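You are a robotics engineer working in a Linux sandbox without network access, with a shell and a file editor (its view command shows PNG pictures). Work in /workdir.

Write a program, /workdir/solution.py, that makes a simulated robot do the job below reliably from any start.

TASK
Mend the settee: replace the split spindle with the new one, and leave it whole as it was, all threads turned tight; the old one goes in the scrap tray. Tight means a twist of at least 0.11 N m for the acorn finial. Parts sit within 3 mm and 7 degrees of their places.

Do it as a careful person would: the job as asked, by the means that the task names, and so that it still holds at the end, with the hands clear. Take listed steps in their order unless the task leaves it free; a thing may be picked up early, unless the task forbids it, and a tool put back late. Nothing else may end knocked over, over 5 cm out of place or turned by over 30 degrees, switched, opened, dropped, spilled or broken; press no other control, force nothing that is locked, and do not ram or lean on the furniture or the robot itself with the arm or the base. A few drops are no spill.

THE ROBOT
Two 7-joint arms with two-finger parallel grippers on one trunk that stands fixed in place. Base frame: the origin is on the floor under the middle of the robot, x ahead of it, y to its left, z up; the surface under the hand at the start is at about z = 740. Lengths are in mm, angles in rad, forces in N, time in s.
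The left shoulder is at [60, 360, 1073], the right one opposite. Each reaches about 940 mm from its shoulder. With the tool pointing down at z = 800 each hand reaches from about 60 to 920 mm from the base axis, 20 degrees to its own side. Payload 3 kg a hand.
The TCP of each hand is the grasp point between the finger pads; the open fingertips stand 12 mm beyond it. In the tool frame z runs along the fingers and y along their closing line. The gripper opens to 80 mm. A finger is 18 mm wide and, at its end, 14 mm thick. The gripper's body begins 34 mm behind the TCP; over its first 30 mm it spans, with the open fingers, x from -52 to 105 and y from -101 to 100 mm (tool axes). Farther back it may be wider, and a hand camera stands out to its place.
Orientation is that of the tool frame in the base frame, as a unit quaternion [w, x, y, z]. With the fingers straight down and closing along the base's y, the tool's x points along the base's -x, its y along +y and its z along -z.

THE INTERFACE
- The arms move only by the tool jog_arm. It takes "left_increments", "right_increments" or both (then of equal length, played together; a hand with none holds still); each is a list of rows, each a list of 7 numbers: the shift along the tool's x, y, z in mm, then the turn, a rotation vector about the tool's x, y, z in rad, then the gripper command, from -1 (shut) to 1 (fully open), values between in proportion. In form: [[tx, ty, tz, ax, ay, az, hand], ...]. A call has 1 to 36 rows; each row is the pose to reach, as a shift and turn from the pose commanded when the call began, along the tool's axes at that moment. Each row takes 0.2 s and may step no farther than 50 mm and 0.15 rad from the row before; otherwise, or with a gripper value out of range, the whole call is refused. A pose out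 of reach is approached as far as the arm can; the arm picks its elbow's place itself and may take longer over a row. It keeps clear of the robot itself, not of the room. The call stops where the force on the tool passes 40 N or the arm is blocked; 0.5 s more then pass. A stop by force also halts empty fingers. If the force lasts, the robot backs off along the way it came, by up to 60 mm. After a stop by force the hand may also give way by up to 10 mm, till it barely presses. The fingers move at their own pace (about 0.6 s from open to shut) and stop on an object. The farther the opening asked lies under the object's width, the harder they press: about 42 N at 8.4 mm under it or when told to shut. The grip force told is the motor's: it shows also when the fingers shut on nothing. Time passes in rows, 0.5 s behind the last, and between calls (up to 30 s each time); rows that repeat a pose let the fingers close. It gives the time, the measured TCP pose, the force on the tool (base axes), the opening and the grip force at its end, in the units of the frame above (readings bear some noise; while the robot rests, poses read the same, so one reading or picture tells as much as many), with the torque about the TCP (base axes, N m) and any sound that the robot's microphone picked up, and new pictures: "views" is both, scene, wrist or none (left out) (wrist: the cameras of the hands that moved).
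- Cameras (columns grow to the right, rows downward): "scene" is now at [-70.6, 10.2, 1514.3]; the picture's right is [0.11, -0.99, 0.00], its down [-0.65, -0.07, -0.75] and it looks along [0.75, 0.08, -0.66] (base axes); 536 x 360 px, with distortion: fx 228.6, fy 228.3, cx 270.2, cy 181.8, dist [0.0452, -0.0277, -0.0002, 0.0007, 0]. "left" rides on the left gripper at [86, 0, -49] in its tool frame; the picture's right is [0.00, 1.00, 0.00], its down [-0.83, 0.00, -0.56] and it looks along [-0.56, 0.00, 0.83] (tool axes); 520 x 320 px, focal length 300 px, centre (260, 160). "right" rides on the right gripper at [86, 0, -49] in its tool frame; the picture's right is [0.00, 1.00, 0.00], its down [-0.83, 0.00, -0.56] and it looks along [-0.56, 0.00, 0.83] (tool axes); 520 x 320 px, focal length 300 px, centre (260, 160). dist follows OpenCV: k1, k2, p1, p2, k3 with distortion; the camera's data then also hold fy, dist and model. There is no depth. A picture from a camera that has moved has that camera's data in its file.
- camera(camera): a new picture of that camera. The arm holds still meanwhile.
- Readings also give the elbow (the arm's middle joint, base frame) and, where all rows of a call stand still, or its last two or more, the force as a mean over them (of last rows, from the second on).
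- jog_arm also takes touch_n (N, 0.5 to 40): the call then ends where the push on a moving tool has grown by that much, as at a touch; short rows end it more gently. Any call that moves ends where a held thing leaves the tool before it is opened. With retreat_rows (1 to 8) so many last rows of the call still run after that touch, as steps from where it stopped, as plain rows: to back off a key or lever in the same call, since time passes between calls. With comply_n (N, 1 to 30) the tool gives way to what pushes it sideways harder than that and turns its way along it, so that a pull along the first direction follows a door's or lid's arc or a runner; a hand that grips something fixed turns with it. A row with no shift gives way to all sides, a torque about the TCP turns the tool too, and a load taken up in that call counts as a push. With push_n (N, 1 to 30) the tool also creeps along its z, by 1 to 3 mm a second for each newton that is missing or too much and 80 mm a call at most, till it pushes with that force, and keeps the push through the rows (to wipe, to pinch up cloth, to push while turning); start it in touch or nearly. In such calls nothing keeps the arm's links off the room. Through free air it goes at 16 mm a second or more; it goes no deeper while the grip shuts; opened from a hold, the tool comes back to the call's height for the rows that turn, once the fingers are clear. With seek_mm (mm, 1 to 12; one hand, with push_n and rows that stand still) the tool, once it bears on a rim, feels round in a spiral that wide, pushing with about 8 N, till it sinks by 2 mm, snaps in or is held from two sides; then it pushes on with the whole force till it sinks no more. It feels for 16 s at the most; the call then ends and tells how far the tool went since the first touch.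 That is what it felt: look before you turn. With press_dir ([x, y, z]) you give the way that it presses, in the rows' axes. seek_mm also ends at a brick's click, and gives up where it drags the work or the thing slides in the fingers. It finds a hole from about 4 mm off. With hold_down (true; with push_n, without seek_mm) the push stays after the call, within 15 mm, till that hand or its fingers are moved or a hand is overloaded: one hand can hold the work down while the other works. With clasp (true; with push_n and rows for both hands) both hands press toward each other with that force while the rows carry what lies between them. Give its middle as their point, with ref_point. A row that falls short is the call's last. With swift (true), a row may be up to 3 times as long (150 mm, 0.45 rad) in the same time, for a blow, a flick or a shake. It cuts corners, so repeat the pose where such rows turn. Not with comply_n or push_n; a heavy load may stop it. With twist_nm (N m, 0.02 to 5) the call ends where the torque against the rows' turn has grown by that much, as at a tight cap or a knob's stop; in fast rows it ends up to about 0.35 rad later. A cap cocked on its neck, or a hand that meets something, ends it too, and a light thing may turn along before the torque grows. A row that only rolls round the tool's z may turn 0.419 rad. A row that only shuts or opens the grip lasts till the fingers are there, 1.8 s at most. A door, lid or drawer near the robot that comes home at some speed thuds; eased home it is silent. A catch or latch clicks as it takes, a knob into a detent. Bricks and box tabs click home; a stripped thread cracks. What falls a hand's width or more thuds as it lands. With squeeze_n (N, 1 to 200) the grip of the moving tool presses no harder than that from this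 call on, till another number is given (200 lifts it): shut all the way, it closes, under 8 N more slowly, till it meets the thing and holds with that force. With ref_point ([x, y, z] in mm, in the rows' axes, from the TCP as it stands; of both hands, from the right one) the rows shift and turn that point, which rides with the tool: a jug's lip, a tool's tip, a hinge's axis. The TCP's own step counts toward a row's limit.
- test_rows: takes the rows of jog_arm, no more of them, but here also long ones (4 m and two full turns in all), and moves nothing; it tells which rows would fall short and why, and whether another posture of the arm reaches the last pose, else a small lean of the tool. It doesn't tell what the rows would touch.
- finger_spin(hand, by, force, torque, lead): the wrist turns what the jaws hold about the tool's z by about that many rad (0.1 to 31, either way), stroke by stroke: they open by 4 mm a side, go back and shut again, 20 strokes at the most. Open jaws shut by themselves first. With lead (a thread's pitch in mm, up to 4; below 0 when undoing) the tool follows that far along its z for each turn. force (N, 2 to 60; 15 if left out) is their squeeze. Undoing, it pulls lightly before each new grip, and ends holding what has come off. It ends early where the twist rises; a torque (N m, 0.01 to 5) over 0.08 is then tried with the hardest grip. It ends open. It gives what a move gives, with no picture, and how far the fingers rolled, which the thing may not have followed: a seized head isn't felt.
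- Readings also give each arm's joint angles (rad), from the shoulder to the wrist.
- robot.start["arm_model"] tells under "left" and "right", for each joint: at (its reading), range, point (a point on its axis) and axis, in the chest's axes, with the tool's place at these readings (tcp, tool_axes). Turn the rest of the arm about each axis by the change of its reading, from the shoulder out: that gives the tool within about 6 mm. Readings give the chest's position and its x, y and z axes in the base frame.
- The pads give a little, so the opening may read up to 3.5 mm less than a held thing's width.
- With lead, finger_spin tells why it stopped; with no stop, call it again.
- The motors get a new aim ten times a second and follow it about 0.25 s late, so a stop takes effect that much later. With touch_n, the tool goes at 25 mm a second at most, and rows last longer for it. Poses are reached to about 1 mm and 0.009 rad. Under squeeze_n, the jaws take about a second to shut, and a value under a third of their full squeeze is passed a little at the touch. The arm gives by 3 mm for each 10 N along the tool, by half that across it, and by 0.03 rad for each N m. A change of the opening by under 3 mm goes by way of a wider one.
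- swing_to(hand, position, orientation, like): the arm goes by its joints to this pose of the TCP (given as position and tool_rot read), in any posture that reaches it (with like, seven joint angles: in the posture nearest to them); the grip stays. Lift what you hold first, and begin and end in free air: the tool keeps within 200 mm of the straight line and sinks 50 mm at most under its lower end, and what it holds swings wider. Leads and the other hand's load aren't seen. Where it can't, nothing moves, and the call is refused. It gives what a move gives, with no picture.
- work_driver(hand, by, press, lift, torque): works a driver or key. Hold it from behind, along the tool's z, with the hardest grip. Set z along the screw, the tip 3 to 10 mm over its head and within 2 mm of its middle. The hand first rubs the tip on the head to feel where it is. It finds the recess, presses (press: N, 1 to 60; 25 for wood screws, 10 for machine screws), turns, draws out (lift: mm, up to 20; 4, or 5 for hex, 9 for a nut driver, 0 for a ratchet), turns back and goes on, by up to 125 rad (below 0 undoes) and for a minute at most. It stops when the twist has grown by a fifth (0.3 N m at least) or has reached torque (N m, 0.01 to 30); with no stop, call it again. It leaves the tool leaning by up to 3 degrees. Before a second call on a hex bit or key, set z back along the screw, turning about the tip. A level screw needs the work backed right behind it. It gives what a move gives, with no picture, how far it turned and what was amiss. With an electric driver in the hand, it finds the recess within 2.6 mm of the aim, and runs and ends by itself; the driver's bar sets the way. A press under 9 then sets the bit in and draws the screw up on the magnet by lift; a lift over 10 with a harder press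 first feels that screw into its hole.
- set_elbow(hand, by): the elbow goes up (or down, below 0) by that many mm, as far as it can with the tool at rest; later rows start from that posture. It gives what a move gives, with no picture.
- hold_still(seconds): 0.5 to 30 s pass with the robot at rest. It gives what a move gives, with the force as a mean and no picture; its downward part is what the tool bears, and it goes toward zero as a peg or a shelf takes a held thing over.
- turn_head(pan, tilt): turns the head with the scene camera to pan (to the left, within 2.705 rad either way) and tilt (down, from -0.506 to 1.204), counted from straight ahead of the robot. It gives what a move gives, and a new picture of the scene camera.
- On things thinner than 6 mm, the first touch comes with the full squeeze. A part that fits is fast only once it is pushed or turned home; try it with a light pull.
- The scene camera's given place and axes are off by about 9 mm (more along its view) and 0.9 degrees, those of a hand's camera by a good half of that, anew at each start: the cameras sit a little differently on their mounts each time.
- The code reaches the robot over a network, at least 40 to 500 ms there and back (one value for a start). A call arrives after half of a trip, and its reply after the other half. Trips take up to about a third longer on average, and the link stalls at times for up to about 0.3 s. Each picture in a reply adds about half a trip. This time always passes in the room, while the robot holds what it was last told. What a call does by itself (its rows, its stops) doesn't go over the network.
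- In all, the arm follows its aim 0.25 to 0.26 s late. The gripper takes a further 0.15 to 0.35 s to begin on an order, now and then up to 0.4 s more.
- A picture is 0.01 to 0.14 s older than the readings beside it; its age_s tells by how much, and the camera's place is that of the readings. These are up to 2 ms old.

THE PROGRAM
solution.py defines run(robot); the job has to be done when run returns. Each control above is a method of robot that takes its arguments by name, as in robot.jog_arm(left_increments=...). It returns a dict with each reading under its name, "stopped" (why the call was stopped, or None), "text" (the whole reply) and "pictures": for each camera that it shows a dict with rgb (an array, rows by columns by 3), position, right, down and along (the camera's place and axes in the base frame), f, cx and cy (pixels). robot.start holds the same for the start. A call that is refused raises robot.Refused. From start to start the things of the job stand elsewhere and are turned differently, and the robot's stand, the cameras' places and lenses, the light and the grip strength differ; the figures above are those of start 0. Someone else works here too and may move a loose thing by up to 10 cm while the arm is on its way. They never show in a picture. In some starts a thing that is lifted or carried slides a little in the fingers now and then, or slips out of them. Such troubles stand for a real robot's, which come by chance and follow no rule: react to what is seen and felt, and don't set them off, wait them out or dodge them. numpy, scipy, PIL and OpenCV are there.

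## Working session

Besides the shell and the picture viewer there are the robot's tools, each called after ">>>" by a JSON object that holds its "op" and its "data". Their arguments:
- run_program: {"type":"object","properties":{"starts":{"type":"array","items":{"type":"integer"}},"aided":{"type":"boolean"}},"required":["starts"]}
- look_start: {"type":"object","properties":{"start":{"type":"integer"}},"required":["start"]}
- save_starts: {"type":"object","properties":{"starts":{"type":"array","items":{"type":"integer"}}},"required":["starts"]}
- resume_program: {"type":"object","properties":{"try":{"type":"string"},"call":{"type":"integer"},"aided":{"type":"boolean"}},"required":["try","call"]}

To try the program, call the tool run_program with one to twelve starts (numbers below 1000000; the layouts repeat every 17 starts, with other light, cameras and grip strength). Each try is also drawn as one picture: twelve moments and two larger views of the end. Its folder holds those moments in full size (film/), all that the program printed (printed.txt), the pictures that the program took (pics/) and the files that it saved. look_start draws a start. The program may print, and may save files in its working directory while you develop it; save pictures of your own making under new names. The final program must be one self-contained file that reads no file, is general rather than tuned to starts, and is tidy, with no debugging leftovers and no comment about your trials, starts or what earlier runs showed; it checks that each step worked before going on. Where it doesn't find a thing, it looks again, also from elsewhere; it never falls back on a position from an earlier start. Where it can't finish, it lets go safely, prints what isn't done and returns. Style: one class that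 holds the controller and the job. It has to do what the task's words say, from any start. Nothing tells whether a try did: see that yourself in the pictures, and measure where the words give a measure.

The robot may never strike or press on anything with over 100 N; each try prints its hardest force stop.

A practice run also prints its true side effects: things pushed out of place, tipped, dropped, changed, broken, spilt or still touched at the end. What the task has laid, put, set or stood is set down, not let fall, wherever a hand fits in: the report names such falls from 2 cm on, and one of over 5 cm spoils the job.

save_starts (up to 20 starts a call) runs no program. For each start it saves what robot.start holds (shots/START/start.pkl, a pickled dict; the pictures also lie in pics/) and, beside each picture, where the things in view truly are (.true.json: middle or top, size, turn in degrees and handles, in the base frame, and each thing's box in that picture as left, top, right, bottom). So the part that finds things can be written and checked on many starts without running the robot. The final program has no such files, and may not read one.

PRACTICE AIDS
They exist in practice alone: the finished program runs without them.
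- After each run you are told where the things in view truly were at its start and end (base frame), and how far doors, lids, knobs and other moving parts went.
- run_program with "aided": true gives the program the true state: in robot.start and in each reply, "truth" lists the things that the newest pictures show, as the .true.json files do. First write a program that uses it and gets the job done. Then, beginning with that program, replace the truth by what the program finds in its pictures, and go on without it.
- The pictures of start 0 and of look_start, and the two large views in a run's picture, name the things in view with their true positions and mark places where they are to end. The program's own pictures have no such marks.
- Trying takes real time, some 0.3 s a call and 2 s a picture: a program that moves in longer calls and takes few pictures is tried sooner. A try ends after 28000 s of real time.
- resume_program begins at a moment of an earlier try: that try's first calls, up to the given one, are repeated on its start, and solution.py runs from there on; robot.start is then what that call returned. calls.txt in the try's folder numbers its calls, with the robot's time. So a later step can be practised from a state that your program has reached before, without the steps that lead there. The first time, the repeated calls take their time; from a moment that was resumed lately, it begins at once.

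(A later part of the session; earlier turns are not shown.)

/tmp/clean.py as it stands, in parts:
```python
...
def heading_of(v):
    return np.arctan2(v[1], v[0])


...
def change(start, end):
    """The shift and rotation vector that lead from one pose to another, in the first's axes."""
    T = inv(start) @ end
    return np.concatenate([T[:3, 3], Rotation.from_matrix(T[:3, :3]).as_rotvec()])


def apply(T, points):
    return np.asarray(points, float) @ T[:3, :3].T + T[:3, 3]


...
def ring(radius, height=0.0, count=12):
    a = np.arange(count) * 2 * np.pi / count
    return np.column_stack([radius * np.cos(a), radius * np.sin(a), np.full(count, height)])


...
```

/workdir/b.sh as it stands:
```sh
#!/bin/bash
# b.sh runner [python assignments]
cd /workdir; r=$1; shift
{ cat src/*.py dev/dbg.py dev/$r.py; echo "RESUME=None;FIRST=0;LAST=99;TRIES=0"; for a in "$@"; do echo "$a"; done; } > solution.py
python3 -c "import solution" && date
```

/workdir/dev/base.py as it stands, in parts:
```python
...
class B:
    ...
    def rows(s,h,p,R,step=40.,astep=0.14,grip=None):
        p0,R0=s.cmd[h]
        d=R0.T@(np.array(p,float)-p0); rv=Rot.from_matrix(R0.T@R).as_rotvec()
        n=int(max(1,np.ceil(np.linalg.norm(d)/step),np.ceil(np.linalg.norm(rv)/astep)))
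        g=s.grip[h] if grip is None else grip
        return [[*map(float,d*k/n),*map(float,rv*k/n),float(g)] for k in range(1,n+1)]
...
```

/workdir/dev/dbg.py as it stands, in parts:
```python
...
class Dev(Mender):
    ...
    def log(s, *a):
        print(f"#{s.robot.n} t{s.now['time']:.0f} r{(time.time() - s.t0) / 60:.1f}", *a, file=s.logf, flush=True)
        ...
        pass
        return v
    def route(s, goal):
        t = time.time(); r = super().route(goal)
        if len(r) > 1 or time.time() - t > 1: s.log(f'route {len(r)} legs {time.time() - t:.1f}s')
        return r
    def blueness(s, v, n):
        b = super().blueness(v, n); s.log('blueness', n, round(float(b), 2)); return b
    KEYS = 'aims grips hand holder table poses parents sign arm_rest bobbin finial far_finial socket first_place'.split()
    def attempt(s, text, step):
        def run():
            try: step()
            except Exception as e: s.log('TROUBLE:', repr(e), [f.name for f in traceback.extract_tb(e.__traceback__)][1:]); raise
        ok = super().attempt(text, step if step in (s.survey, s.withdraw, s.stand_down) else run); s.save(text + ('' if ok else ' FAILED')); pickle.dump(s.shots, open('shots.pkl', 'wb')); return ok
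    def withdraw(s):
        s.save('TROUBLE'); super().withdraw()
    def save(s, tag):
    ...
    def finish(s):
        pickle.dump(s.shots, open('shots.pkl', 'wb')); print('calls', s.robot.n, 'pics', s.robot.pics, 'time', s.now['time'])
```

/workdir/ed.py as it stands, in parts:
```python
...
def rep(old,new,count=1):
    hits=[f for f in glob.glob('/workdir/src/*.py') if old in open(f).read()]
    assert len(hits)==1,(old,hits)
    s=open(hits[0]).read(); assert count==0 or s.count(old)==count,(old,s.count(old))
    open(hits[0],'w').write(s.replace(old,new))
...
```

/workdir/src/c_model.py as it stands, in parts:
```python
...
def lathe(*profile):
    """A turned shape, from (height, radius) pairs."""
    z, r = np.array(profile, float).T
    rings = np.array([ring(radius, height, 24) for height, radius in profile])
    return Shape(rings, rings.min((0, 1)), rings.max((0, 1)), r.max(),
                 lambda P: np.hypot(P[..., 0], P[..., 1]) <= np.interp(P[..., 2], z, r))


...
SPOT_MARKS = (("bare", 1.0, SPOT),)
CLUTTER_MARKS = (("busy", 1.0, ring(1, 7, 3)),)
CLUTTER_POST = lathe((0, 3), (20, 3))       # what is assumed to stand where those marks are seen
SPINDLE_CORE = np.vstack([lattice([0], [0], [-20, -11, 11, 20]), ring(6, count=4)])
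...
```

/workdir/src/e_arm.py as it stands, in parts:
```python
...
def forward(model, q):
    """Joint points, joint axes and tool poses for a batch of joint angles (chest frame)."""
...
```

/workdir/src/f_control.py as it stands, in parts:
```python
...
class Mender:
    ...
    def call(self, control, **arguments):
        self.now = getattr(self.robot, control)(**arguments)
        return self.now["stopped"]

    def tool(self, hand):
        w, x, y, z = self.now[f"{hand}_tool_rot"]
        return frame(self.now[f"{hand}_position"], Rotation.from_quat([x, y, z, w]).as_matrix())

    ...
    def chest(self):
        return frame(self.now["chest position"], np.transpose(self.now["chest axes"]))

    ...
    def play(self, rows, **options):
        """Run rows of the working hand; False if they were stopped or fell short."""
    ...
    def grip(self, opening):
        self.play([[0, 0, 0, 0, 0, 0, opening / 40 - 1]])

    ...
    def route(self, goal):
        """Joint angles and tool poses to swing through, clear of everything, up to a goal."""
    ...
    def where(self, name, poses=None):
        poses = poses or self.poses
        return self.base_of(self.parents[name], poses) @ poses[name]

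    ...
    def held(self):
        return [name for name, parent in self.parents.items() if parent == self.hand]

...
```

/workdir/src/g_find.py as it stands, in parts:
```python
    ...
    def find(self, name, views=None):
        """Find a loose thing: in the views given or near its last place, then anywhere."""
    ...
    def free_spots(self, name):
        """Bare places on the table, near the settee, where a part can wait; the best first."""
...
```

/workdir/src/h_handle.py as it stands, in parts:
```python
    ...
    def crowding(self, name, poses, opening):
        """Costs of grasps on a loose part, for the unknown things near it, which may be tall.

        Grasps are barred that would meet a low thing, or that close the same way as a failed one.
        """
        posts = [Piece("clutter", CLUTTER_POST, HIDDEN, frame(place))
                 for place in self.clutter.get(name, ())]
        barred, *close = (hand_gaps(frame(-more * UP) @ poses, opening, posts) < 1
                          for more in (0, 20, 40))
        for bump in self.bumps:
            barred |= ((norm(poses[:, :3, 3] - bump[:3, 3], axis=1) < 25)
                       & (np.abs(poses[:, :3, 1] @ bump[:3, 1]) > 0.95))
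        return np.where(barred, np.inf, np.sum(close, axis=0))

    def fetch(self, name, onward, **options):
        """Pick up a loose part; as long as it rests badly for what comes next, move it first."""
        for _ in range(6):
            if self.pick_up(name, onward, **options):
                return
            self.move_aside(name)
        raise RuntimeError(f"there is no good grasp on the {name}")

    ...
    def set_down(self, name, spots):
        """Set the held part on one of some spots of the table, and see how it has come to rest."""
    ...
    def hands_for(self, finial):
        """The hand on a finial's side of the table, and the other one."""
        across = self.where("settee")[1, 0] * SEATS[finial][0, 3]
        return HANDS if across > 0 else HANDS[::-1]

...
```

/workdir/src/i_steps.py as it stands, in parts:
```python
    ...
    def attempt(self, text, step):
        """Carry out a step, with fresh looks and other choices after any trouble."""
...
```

View /workdir/v/show.png

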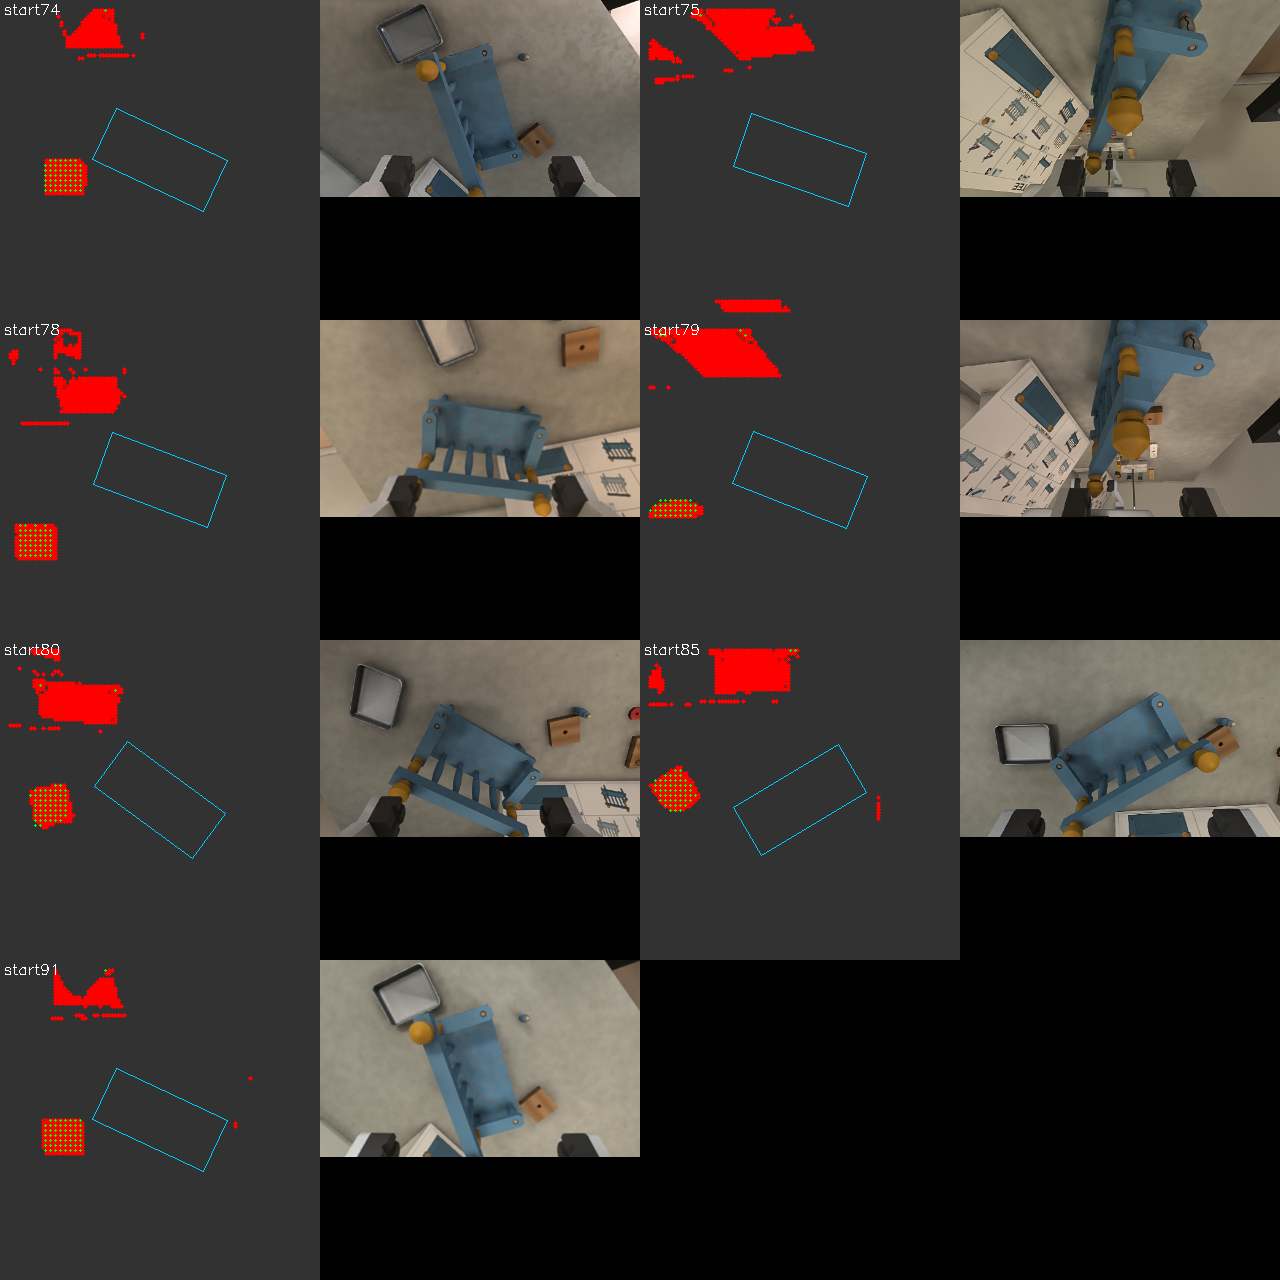

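```bash
cd /workdir; python3 - <<'EOF'
from ed import *
rep('''CLUTTER_MARKS = (("busy", 1.0, ring(1, 7, 3)),)
CLUTTER_POST = lathe((0, 3), (20, 3)) ''','''CLUTTER_MARKS = (("busy", 1.0, ring(5, 7, 6)),)
CLUTTER_POST = lathe((0, 6), (20, 6)) ''')
rep("np.where(barred, np.inf, np.sum(close, axis=0))","np.where(barred, np.inf, np.mean(close, axis=0))")
s=open('dev/dbg.py').read()
s=s.replace("    def blueness(s, v, n):","""    def crowding(s, name, poses, opening):
        t = time.time(); c = super().crowding(name, poses, opening); s.log(f'crowding {name} {len(s.clutter.get(name, ()))}p {time.time() - t:.1f}s', dict(Counter(c.tolist()))); return c
    def reach_for(s, name, grasp, opening):
        if grasp is not None and s.parents[name] is None:
            T = s.where(name) @ grasp; s.log('grasp', name, s.hand, T[:3, 3], 'closing', round(float(np.degrees(heading_of(T[:3, 1])))), 'z', T[:3, 2].round(2).tolist(), 'op', round(float(opening)))
        super().reach_for(name, grasp, opening)
    def blueness(s, v, n):""")
s=s.replace("socket first_place'.split()","socket first_place clutter bumps'.split()")
open('dev/dbg.py','w').write(s)
EOF
(python3 t31.py 0 & python3 t31.py 1; wait) | sort | cut -c1-200 | grep "start\(71\|81\|84\|87\|88\|91\)"; ./b.sh r_steps "RESUME='/workdir/runs/034_start81/state_241.pkl'" FIRST=8 LAST=99
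```

```text
start71 #35 spindle 0p {0: 64} | #119  finial 410p {0.5: 13, 0: 3}
start81 #37 spindle 154p {0.5: 6, 1: 55, inf: 2, 0: 1} | #120  finial 151p {0.5: 9, 0: 7} | #263  finial 161p {0.5: 12, 0: 4} | #293  finial 143p {0.5: 12, 0: 4} | #322  finial 142p {0.5: 12, 0: 4} | 
start84 #37 spindle 243p {0: 55, 0.5: 3, 1: 3, inf: 3} | #122  finial 0p {0: 16} | #260  finialL 274p {inf: 12} | #288  finialL 303p {inf: 12} | #314  finialL 305p {inf: 12} | #342  finialL 310p {inf:
start87 #36 spindle 0p {0: 64} | #127  finial 45p {0: 16}
start88 #35 spindle 0p {0: 64} | #120  finial 377p {0.5: 13, 0: 3}
start91 #37 spindle 0p {0: 64} | #148  finial 0p {0: 16}
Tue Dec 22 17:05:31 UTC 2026
```

>>> {"op": "resume_program", "data": {"try": "034_start81", "call": 241, "aided": false}}

```text
start 81: the program ran to its end; ended at 795 s after 158 calls; force stops 0; side effects: none; picture: runs/035_start81/film.png
truly, at the start (base frame, mm): settee seat middle [550.0, -47.0, 851.0], turned -85.0 degrees; long back rod middle [584.0, 19.0, 878.0], turned -85.0 degrees; long back rod middle [588.0, -23.0, 878.0], turned -85.0 degrees; long back rod middle [592.0, -64.0, 878.0], turned -85.0 degrees; long back rod middle [595.0, -106.0, 878.0], turned -85.0 degrees; spindle middle [501.0, 54.0, 847.0], turned -85.0 degrees; spindle middle [522.0, 210.0, 774.0], turned -139.0 degrees; arm rest middle [541.0, 58.0, 876.0], turned -85.0 degrees; post bobbin middle [581.0, 61.0, 907.0], turned -85.0 degrees; arm rest middle [559.0, -152.0, 876.0], turned -85.0 degrees; post bobbin middle [599.0, -148.0, 907.0], turned -85.0 degrees; crest rail middle [590.0, -43.0, 943.0], turned -85.0 degrees; acorn finial middle [581.0, 61.0, 972.0], turned -85.0 degrees; acorn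 finial middle [599.0, -148.0, 972.0], turned -85.0 degrees; split spindle middle [519.0, -155.0, 847.0], turned -85.0 degrees; doll scrap tray top [590.0, -300.0, 744.0], turned -90.0 degrees
truly, at the end (base frame, mm): settee seat middle [549.0, -48.0, 851.0], turned -87.0 degrees; long back rod middle [586.0, 17.0, 878.0], turned -86.0 degrees; long back rod middle [588.0, -25.0, 878.0], turned -87.0 degrees; long back rod middle [590.0, -67.0, 878.0], turned -87.0 degrees; long back rod middle [593.0, -109.0, 878.0], turned -87.0 degrees; spindle middle [504.0, 54.0, 847.0], turned -87.0 degrees; spindle middle [515.0, -156.0, 847.0], turned 57.0 degrees; arm rest middle [544.0, 56.0, 876.0], turned -87.0 degrees; post bobbin middle [584.0, 59.0, 907.0], turned -88.0 degrees; arm rest middle [555.0, -153.0, 876.0], turned -87.0 degrees; post bobbin middle [595.0, -151.0, 907.0], turned -76.0 degrees; crest rail middle [589.0, -46.0, 943.0], turned -87.0 degrees; acorn finial middle [584.0, 59.0, 972.0], turned -87.0 degrees; acorn finial middle [595.0, -151.0, 972.0], turned 178.0 degrees; split spindle middle [598.0, -301.0, 753.0], turned -90.0 degrees; doll scrap tray top [590.0, -300.0, 744.0], turned -90.0 degrees
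Trying to screw the near finial on: the right finial is not where it was
The settee is mended.
calls 399 pics 26 time 795.1
```

```bash
cd /workdir; grep -v "refit 3v" runs/035_start81/log.txt | cut -c1-170 | sed -n 1,36p; ./b.sh r_steps "RESUME='/workdir/runs/034_start84/state_230.pkl'" FIRST=8 LAST=99
```

```text
#241 t480 r0.0 crowding right finial 0p 0.0s {0.0: 16}
#241 t480 r0.0 grasp right finial right [410.1  81.7 757.9] closing 90 z [0.0, 0.0, -1.0] op 42
#242 t482 r0.0 route 2 legs 0.6s
#245 t489 r0.1 refit 1v 0.1s settee 0.86 | right finial [410.1  81.7 757.9] r[0. 0. 0.] m0.00/80
#245 t489 r0.1 TROUBLE: RuntimeError('the right finial is not where it was') ['put_finial_on', 'fetch', 'pick_up', 'reach_for', 'reach_for']
#245 t489 r0.1 ===== TROUBLE state saved
#247 t494 r0.1 jog_arm right [410.1, 81.7, 877.8] F [-0.6, -0.5, -0.2] T [-0.03, 0.03, 0.02] op 48.3 w1.69  []
#249 t496 r0.2 refit 1v 0.7s settee 0.99 | settee [549.3 -47.8 739.4] r[  0.    0.  -85.1] m0.98/233
#251 t500 r0.3 refit 2v 0.8s settee 0.98 | settee [549.  -47.7 739.4] r[  0.    0.  -85.3] m0.98/539 | crest rail d[ 0.   0.  -0.1] r[ 0.  -0.1  0. ] m0.96/212 | right bo
#255 t508 r0.4 search_part 2v right finial 3.7s [(0.68, array([488.,  98., 752.])), (0.16, array([470., 200., 752.])), (0.04, array([500., 158., 753.])), (0.02, array([46
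#255 t508 r0.4 search_part 2v right finial 0.2s [(0.06, array([492.,  62., 837.]))]
#262 t522 r0.6 search_part 3v right finial 0.5s [(0.73, array([491.,  92., 752.]))]
#262 t522 r0.8 crowding right finial 150p 0.1s {0.5: 12, 0.0: 4}
#266 t538 r0.9 crowding right finial 150p 0.2s {0.5: 28, 1.0: 10, 0.0: 18, inf: 8}
#266 t538 r0.9 crowding right finial 150p 0.4s {0.5: 51, 0.0: 56, 1.0: 11, inf: 10}
#266 t538 r1.0 grasp right finial left [487.6  94.3 772.3] closing 0 z [-0.0, -0.43, -0.9] op 49
#267 t541 r1.0 route 2 legs 0.4s
#270 t547 r1.1 refit 1v 0.2s settee 0.94 | right finial [487.5  93.9 759.3] r[0. 0. 0.] m0.90/85
#275 t553 r1.1 jog_arm left [486.7, 93.8, 772.0] F [-0.7, -0.2, -0.2] T [0.01, 0.02, -0.02] op 48.7 w1.46  []
#276 t555 r1.2 jog_arm left [486.7, 93.8, 772.1] F [1.7, -0.2, -0.1] T [0.0, -0.08, -0.02] op 26.3 w1.46  []
#277 t556 r1.2 jog_arm left [487.1, 93.6, 851.4] F [0.6, -0.2, -1.3] T [-0.02, -0.03, -0.03] op 26.3 w1.19  []
#277 t556 r1.2 route 2 legs 0.2s
#280 t565 r1.3 jog_arm left [346.3, 82.5, 784.2] F [-0.3, -0.6, 0.1] T [0.02, -0.02, -0.02] op 26.3 w2.01  []
#281 t568 r1.3 jog_arm left [347.3, 83.5, 771.9] F [-0.1, -1.1, -0.1] T [-0.01, 0.01, 0.02] op 26.3 w2.02 row 9 (left force on the tool changed by as much as was asked []
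#289 t578 r1.5 search_part 3v right finial 0.4s [(0.71, array([347.,  78., 752.]))]
#289 t578 r1.5 crowding right finial 295p 0.1s {0.5: 3, 0.0: 13}
#290 t584 r1.5 grasp right finial right [347.2  83.5 758.7] closing -90 z [-0.0, 0.0, -1.0] op 42
#291 t586 r1.6 route 2 legs 0.1s
#294 t590 r1.6 refit 1v 0.3s settee 0.00 | right finial [346.9  83.  758.7] r[0. 0. 0.] m0.93/81
#299 t596 r1.6 jog_arm right [346.0, 83.1, 759.2] F [-0.4, -0.3, 0.6] T [0.03, 0.02, 0.05] op 42.5 w-1.33  []
#300 t598 r1.7 jog_arm right [345.9, 83.1, 759.2] F [0.1, 0.5, -0.5] T [-0.02, -0.01, 0.02] op 26.5 w-1.33  []
#301 t599 r1.7 jog_arm right [346.9, 81.5, 839.0] F [0.3, 0.1, -1.0] T [-0.04, -0.01, 0.03] op 26.5 w-1.35  []
#301 t599 r1.7 route 4 legs 0.3s
#306 t608 r1.8 jog_arm right [598.7, -148.2, 1034.8] F [0.0, -0.7, 0.2] T [0.01, 0.0, 0.02] op 26.5 w-0.04  []
#307 t609 r1.8 jog_arm right [598.3, -148.1, 1033.1] F [0.0, 0.0, -0.7] T [-0.02, -0.01, 0.03] op 26.5 w-0.04  []
#308 t610 r1.9 jog_arm right [597.9, -148.1, 1034.1] F [1.0, 0.0, -0.7] T [0.01, 0.01, 0.0] op 26.5 w-0.04  []
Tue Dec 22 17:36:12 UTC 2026
```

>>> {"op": "resume_program", "data": {"try": "034_start84", "call": 230, "aided": false}}

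```text
start 84: the program ran to its end; ended at 913 s after 227 calls; force stops 0; side effects: none; picture: runs/036_start84/film.png
truly, at the start (base frame, mm): settee seat middle [531.0, -29.0, 851.0], turned -40.0 degrees; long back rod middle [509.0, 42.0, 878.0], turned -40.0 degrees; long back rod middle [541.0, 15.0, 878.0], turned -40.0 degrees; long back rod middle [573.0, -13.0, 878.0], turned -40.0 degrees; long back rod middle [605.0, -40.0, 878.0], turned -40.0 degrees; spindle middle [425.0, 8.0, 847.0], turned -40.0 degrees; spindle middle [765.0, 14.0, 774.0], turned -116.0 degrees; arm rest middle [451.0, 39.0, 876.0], turned -40.0 degrees; post bobbin middle [477.0, 69.0, 907.0], turned -40.0 degrees; arm rest middle [611.0, -98.0, 876.0], turned -40.0 degrees; post bobbin middle [637.0, -67.0, 907.0], turned -40.0 degrees; crest rail middle [557.0, 1.0, 943.0], turned -40.0 degrees; acorn finial middle [477.0, 69.0, 972.0], turned -40.0 degrees; acorn finial middle [637.0, -67.0, 972.0], turned -40.0 degrees; split spindle middle [585.0, -128.0, 847.0], turned -40.0 degrees; doll scrap tray top [559.0, -247.0, 744.0], turned 49.0 degrees
truly, at the end (base frame, mm): settee seat middle [532.0, -29.0, 851.0], turned -41.0 degrees; long back rod middle [510.0, 42.0, 878.0], turned -40.0 degrees; long back rod middle [542.0, 15.0, 878.0], turned -41.0 degrees; long back rod middle [574.0, -12.0, 878.0], turned -40.0 degrees; long back rod middle [605.0, -40.0, 878.0], turned -38.0 degrees; spindle middle [426.0, 9.0, 847.0], turned -40.0 degrees; spindle middle [585.0, -128.0, 847.0], turned -2.0 degrees; arm rest middle [452.0, 39.0, 876.0], turned -40.0 degrees; post bobbin middle [478.0, 70.0, 907.0], turned -41.0 degrees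; arm rest middle [611.0, -97.0, 876.0], turned -41.0 degrees; post bobbin middle [637.0, -67.0, 907.0], turned -33.0 degrees; crest rail middle [557.0, 1.0, 943.0], turned -41.0 degrees; acorn finial middle [478.0, 70.0, 972.0], turned -41.0 degrees; acorn finial middle [637.0, -67.0, 972.0], turned -123.0 degrees; split spindle middle [566.0, -252.0, 754.0], turned -135.0 degrees; doll scrap tray top [559.0, -247.0, 744.0], turned 49.0 degrees
Trying to screw the near finial on: stopped (right hand): the held thing left the tool; the commanded pose is now the measured one
Trying to screw the near finial on: the left finial is not where it was
The settee is mended.
calls 457 pics 36 time 912.8
```

```bash
cd /workdir; grep -v "refit 3v" runs/036_start84/log.txt | sed -e 's/jog_arm //; s/  */ /g' | cut -c1-165 | sed -n 10,75p; grep -n "TROUBLE" -B3 runs/036_start84/log.txt | tail -8 | cut -c1-220
```

```text
#242 t494 r0.2 ===== TROUBLE state saved
#244 t498 r0.3 right [662.9, -83.8, 1077.0] F [-0.4, 0.0, -0.1] T [0.0, -0.01, 0.03] op 36.2 w1.29 []
#246 t501 r0.3 refit 1v 0.2s settee 0.99 | settee [530.1 -32.9 738.6] r[ 0. 0. -40.6] m0.98/326
#248 t504 r0.4 refit 2v 0.6s settee 0.99 | settee [530.2 -32.8 738.6] r[ 0. 0. -40.6] m0.99/764 | crest rail d[-0. 0. -0.3] r[0. 0. 0.] m0.97/173 | right bobbin d[ 0
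#252 t513 r0.5 search_part 2v right finial 3.5s [(0.68, array([ 734., -130., 751.])), (0.38, array([770., 404., 753.])), (0.28, array([812., 398., 753.])), (0.17, ar
#252 t513 r0.5 search_part 2v right finial 0.2s [(0.0, array([412., 5., 843.]))]
#252 t513 r0.5 route 2 legs 0.0s
#255 t520 r0.6 route 2 legs 0.1s
#258 t525 r0.7 route 2 legs 0.1s
#261 t530 r0.7 search_part 3v right finial 0.4s [(0.72, array([ 731., -139., 751.]))]
#261 t530 r0.8 crowding right finial 2p 0.0s {0.0: 16}
#261 t530 r0.8 route 2 legs 0.1s
#266 t542 r0.9 crowding right finial 2p 0.0s {0.0: 64}
#266 t542 r0.9 grasp right finial right [ 733.6 -133. 758.1] closing -135 z [-0.21, 0.21, -0.96] op 42
#269 t548 r1.0 refit 1v 0.1s settee 0.92 | right finial [ 733.2 -133.1 758.1] r[0. 0. 0.] m0.95/88
#272 t553 r1.0 right [732.7, -132.9, 758.9] F [1.1, 0.1, 0.3] T [0.04, 0.01, 0.0] op 42.2 w-1.44 []
#273 t554 r1.0 right [732.9, -133.3, 758.2] F [-0.1, 0.4, 0.0] T [0.06, -0.01, -0.05] op 27.2 w-1.45 []
#274 t556 r1.1 right [733.0, -133.0, 837.8] F [-0.1, 0.4, 0.5] T [-0.01, 0.04, -0.01] op 27.2 w-1.42 []
#276 t564 r1.2 right [707.7, -369.4, 770.9] F [-0.4, -0.4, -0.3] T [-0.02, 0.0, -0.03] op 27.2 w-1.17 []
#277 t566 r1.2 right [708.3, -369.5, 757.9] F [0.2, -0.6, -0.4] T [0.03, 0.02, 0.0] op 27.2 w-1.17 row 10 (right force on the tool changed by as much as was asked []
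#285 t579 r1.4 search_part 3v right finial 0.4s [(0.73, array([ 711., -370., 758.]))]
#285 t579 r1.4 crowding right finial 0p 0.0s {0.0: 16}
#285 t579 r1.4 grasp right finial right [ 708.4 -370.4 758.1] closing -90 z [-0.0, 0.0, -1.0] op 42
#288 t585 r1.5 refit 1v 0.1s settee 0.00 | right finial [ 708.6 -370.3 758.1] r[0. 0. 0.] m0.94/85
#292 t591 r1.5 right [709.5, -370.0, 757.6] F [0.0, 0.5, 0.0] T [0.01, -0.02, 0.04] op 42.3 w-2.36 []
#293 t593 r1.5 right [709.3, -369.9, 757.1] F [0.0, -0.2, -0.4] T [0.01, -0.02, 0.01] op 26.9 w-2.36 []
#294 t594 r1.6 right [708.3, -369.1, 837.9] F [-0.6, -0.2, -1.1] T [0.0, 0.01, 0.01] op 26.9 w-2.37 []
#296 t598 r1.6 right [635.7, -71.0, 1031.3] F [-0.2, -0.1, -0.1] T [-0.04, -0.02, -0.01] op 26.9 w-0.73 []
#297 t599 r1.6 right [636.2, -71.6, 1031.7] F [-0.5, -0.1, -0.1] T [0.03, -0.03, -0.04] op 26.9 w-0.75 []
#298 t600 r1.7 right [636.3, -71.8, 1031.9] F [0.0, 0.9, 0.6] T [-0.01, 0.02, 0.02] op 26.9 w-0.74 []
#299 t600 r1.7 likeliest right finial 0.9 0.2 0.1 0.1 0.0 0.0 0.0 0.0
#299 t600 r1.7 refit 1v 0.3s settee 0.95 | right finial [-1.6 0. -0.5] r[179.8 0.2 0.5] m0.88/35 | settee [530.5 -33.2 738.6] r[ 0. 0. -40.7] m0.93/162
#300 t604 r1.8 right [636.8, -72.3, 994.1] F [-0.5, -0.7, 0.2] T [-0.01, 0.02, 0.03] op 26.9 w-0.75 []
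#301 t604 r1.8 likeliest right finial 0.9 0.4 0.2 0.1 0.0 0.0 0.0 0.1
#301 t604 r1.8 refit 1v 0.3s settee 0.96 | right finial [-1.2 -0. -0.6] r[179.8 0.2 0.7] m0.88/36 | settee [530.6 -33. 738.6] r[ 0. 0. -40.7] m0.95/168
#302 t608 r1.8 right [637.0, -72.7, 994.5] F [0.5, 0.6, -0.4] T [-0.03, 0.04, 0.0] op 26.9 w-2.47 []
#303 t609 r1.9 right [636.5, -70.9, 986.1] F [-0.4, 0.9, 0.3] T [0.0, 0.01, -0.01] op 26.9 w-2.47 []
#304 t610 r1.9 right [636.6, -71.2, 986.3] F [0.0, -0.3, 0.1] T [-0.05, 0.0, -0.01] op 26.9 w-2.48 []
#305 t612 r2.0 right [637.3, -70.4, 979.0] F [-0.8, 0.0, 0.2] T [-0.14, -0.04, 0.02] op 26.9 w-2.47 row 6 (right force on the tool changed by as much as was asked []
#306 t615 r2.4 right [637.5, -71.2, 978.0] F [-0.3, 1.3, -0.2] T [0.1, -0.24, -0.03] op 26.9 w2.32 []
#307 t617 r2.5 right [637.7, -70.8, 982.5] F [0.0, 0.2, -4.6] T [-0.05, -0.31, 0.03] op 26.9 w2.34 []
#308 t620 r2.8 hold_still right [637.8, -70.7, 982.8] F [0.0, -0.8, -3.4] T [0.03, -0.17, -0.02] op 26.9 w2.34 []
#309 t620 r2.9 right [637.7, -71.2, 978.2] F [1.8, -0.8, 0.3] T [0.11, 0.2, 0.02] op 26.9 w2.33 []
#314 t627 r3.0 refit 1v 0.4s settee 0.21 | settee [531.4 -29.2 738.6] r[ 0. 0. -42.4] m0.23/131
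#314 t627 r3.0 TROUBLE: RuntimeError('the left finial is not where it was') ['put_finial_on', 'turn_tight', 'hold_settee', 'reach_for', 'reach_for']
#314 t627 r3.0 ===== TROUBLE state saved
#316 t633 r3.0 left [459.9, 81.9, 1123.1] F [0.1, 0.9, 0.4] T [-0.02, 0.02, 0.02] op 48.1 w-0.66 []
#319 t640 r3.1 right [637.5, -71.9, 1037.5] F [-0.9, -0.6, 0.3] T [-0.04, -0.01, 0.02] op 48.0 w2.36 []
#321 t645 r3.1 refit 1v 0.3s settee 0.99 | settee [536.4 -24.7 738.6] r[ 0. 0. -46.2] m0.98/318
#323 t648 r3.2 refit 2v 0.7s settee 0.99 | settee [536.6 -24.5 738.6] r[ 0. 0. -46.3] m0.99/769 | crest rail d[-0. 0. -0.3] r[0. 0. 0.] m0.98/204 | right bobbin d[0.
#324 t650 r3.2 route 2 legs 0.1s
#327 t653 r3.2 refit 1v 0.3s settee 0.97 | settee [537. -24.3 738.6] r[ 0. 0. -46.4] m0.96/146
#332 t660 r3.3 right [639.7, -73.4, 980.5] F [-0.6, -0.1, -0.3] T [0.01, -0.02, 0.02] op 48.0 w-0.72 []
#335 t664 r3.3 refit 1v 0.3s settee 0.98 | settee [536.3 -24.9 738.6] r[ 0. 0. -46.3] m0.97/187
#339 t670 r3.4 left [492.6, 79.5, 974.5] F [-0.2, 0.5, -0.2] T [0.01, 0.01, -0.01] op 48.1 w-0.20 []
#341 t675 r3.4 right [639.3, -73.9, 980.2] F [-0.3, -0.1, 0.0] T [0.04, -0.01, -0.03] op 27.0 w2.42 []
#342 t678 r3.8 right [639.9, -74.3, 981.4] F [1.3, -1.5, 0.2] T [0.02, -0.02, 0.01] op 27.0 w-2.47 []
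#343 t680 r3.9 right [639.4, -73.6, 987.4] F [0.4, -0.3, -0.1] T [0.01, 0.0, -0.03] op 27.0 w-2.47 []
#344 t683 r4.1 hold_still right [639.4, -73.7, 987.3] F [-0.3, 0.2, -0.8] T [0.04, -0.03, -0.01] op 27.0 w-2.47 []
#346 t688 r4.1 left [486.3, 90.8, 1063.8] F [0.4, 0.8, -1.0] T [-0.01, -0.01, -0.04] op 47.9 w-0.21 []
#348 t692 r4.2 right [639.7, -72.8, 1016.6] F [-0.5, 0.0, 0.0] T [0.01, -0.01, -0.02] op 27.0 w-2.47 []
#350 t697 r4.2 right [639.3, -73.9, 1032.4] F [-0.5, 0.2, -0.6] T [0.02, 0.01, 0.01] op 27.0 w-0.40 []
#351 t697 r4.3 likeliest right finial 0.7 0.9 0.8 0.1 0.1 0.0 0.1 0.1
#351 t697 r4.3 refit 1v 0.3s settee 0.95 | right finial [ 1.3 -0.1 1.7] r[134.2 119.8 0.5] m0.90/43 | settee [539.5 -28.2 738.6] r[ 0. 0. -44.7] m0.93/175
#352 t700 r4.3 right [641.8, -72.2, 996.8] F [0.3, 0.6, 0.8] T [0.01, -0.04, 0.0] op 27.0 w-0.41 []
#353 t701 r4.3 right [641.9, -72.3, 995.7] F [-0.3, 0.4, -0.5] T [0.01, -0.03, -0.02] op 27.0 w-0.40 []
9:#242 t494 r0.2 TROUBLE: RuntimeError('stopped (right hand): the held thing left the tool; the commanded pose is now the measured one') ['put_finial_on', 'set_on_post', 'bring_over_seat', 'go']
10:#242 t494 r0.2 ===== TROUBLE state saved
--
69-#308 t620 r2.8 hold_still right [637.8, -70.7, 982.8] F [0.0, -0.8, -3.4] T [0.03, -0.17, -0.02] op 26.9 w2.34  []
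70-#309 t620 r2.9 jog_arm right [637.7, -71.2, 978.2] F [1.8, -0.8, 0.3] T [0.11, 0.2, 0.02] op 26.9 w2.33  []
71-#314 t627 r3.0 refit 1v 0.4s settee 0.21 | settee [531.4 -29.2 738.6] r[  0.    0.  -42.4] m0.23/131
72:#314 t627 r3.0 TROUBLE: RuntimeError('the left finial is not where it was') ['put_finial_on', 'turn_tight', 'hold_settee', 'reach_for', 'reach_for']
73:#314 t627 r3.0 ===== TROUBLE state saved
```

```bash
cd /workdir; cat > dev/r_stress.py <<'EOF'
class Stress(Dev):
    inject = False; count = 0
    def examine(s, name, guess):
        ok = super().examine(name, guess); T = s.where(name)
        true = [(t['name'], t['centre'], t.get('tilt')) for t in s.robot.truth or [] if 'centre' in t and name.split()[-1] in t['name'] and t['centre'][2] < 845 and np.linalg.norm(np.array(t['centre']) - T[:3, 3]) < 200]
        s.log('EXAMINED', name, ok, T[:3, 3], 'tilt', round(float(np.degrees(np.arccos(np.clip(T[2, 2], -1, 1))))), 'local', apply(inv(s.where('settee')), T[:3, 3]), true)
        return ok
    def bring_over_seat(s, name):
        s.armed = s.inject
        try: super().bring_over_seat(name)
        finally: s.armed = False
    armed = False
    def go(s, goal):
        if s.armed and s.held():
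            s.inject = s.armed = False; s.count += 1
            rng = np.random.default_rng(int(abs(s.robot.start['pictures']['scene']['position'][0]) * 1000 + abs(s.robot.start['pictures']['scene']['position'][1]) * 100) + s.count + SALT)
            legs = s.route(goal); qs = [np.array(s.now[s.hand + '_joint angles'])] + [q for q, _ in legs]
            k = rng.integers(len(legs)); f = rng.uniform(0.05, 0.8)
            way = np.linspace(qs[k], qs[k + 1], 200); tools = s.chest() @ forward(s.arms[s.hand], way)[2]
            for q, pose in legs[:k] + [(way[int(f * 200)], tools[int(f * 200)])]:
                x, y, z, w = Rotation.from_matrix(pose[:3, :3]).as_quat().tolist()
                s.call("swing_to", hand=s.hand, position=pose[:3, 3].tolist(), orientation=[w, x, y, z], like=q.tolist())
            s.aims[s.hand] = s.tool(s.hand); rows = []; last = s.aims[s.hand]
            for T in tools[int(f * 200):]:
                c = change(last, T)
                if (norm(c[:3]) > 25 or norm(c[3:]) > 0.1) and len(rows) < 4: rows.append([*change(s.aims[s.hand], T), 0.1]); last = T
            s.log('INJECT drop', s.held(), 'from', s.tool(s.hand)[:3, 3], 'local', apply(inv(s.where('settee')), s.tool(s.hand)[:3, 3]), len(rows))
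            s.play(rows + [rows[-1] if rows else [0] * 6 + [0.1]] * 2); s.grip(0)
            raise RuntimeError('x')
        super().go(goal)
    def round(s, name, **options):
        if s.held() and s.failures: s.set_down(name, s.free_spots(name))
        elif s.parents[name] is None and s.failures: s.find(name)
        elif s.parents[name] == 'settee': raise SystemExit
        if s.parents[name] is None: s.fetch(name, partial(s.seatings, name), **options)
        if s.inject: s.bring_over_seat(name)
    def rounds(s, name, n, **options):
        for k in range(n):
            s.inject = True
            try: ok = s.attempt(f'R{k}', partial(s.round, name, **options))
            except SystemExit: s.inject = False; return True
            if not ok: print('ROUND FAILED', name, k); return False
        return True
SALT = 0; NS = 2; NF = 5
def run(robot):
    m = Stress(robot)
    try:
        steps = m.steps()
        for k, st in enumerate(steps):
            if k == 5 and not m.rounds('new spindle', NS): break
            if k == 8:
                if not m.rounds(m.finial, NF, leans=[0], hands=m.hands_for(m.finial)[:1]): break
                if m.held(): m.set_down(m.finial, m.free_spots(m.finial))
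                break
            if not m.attempt(*st): break
    except Exception: print(traceback.format_exc()[-900:]); m.log(traceback.format_exc()[-300:])
    m.finish()
EOF
./b.sh r_stress
```

```text
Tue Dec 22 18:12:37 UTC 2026
```

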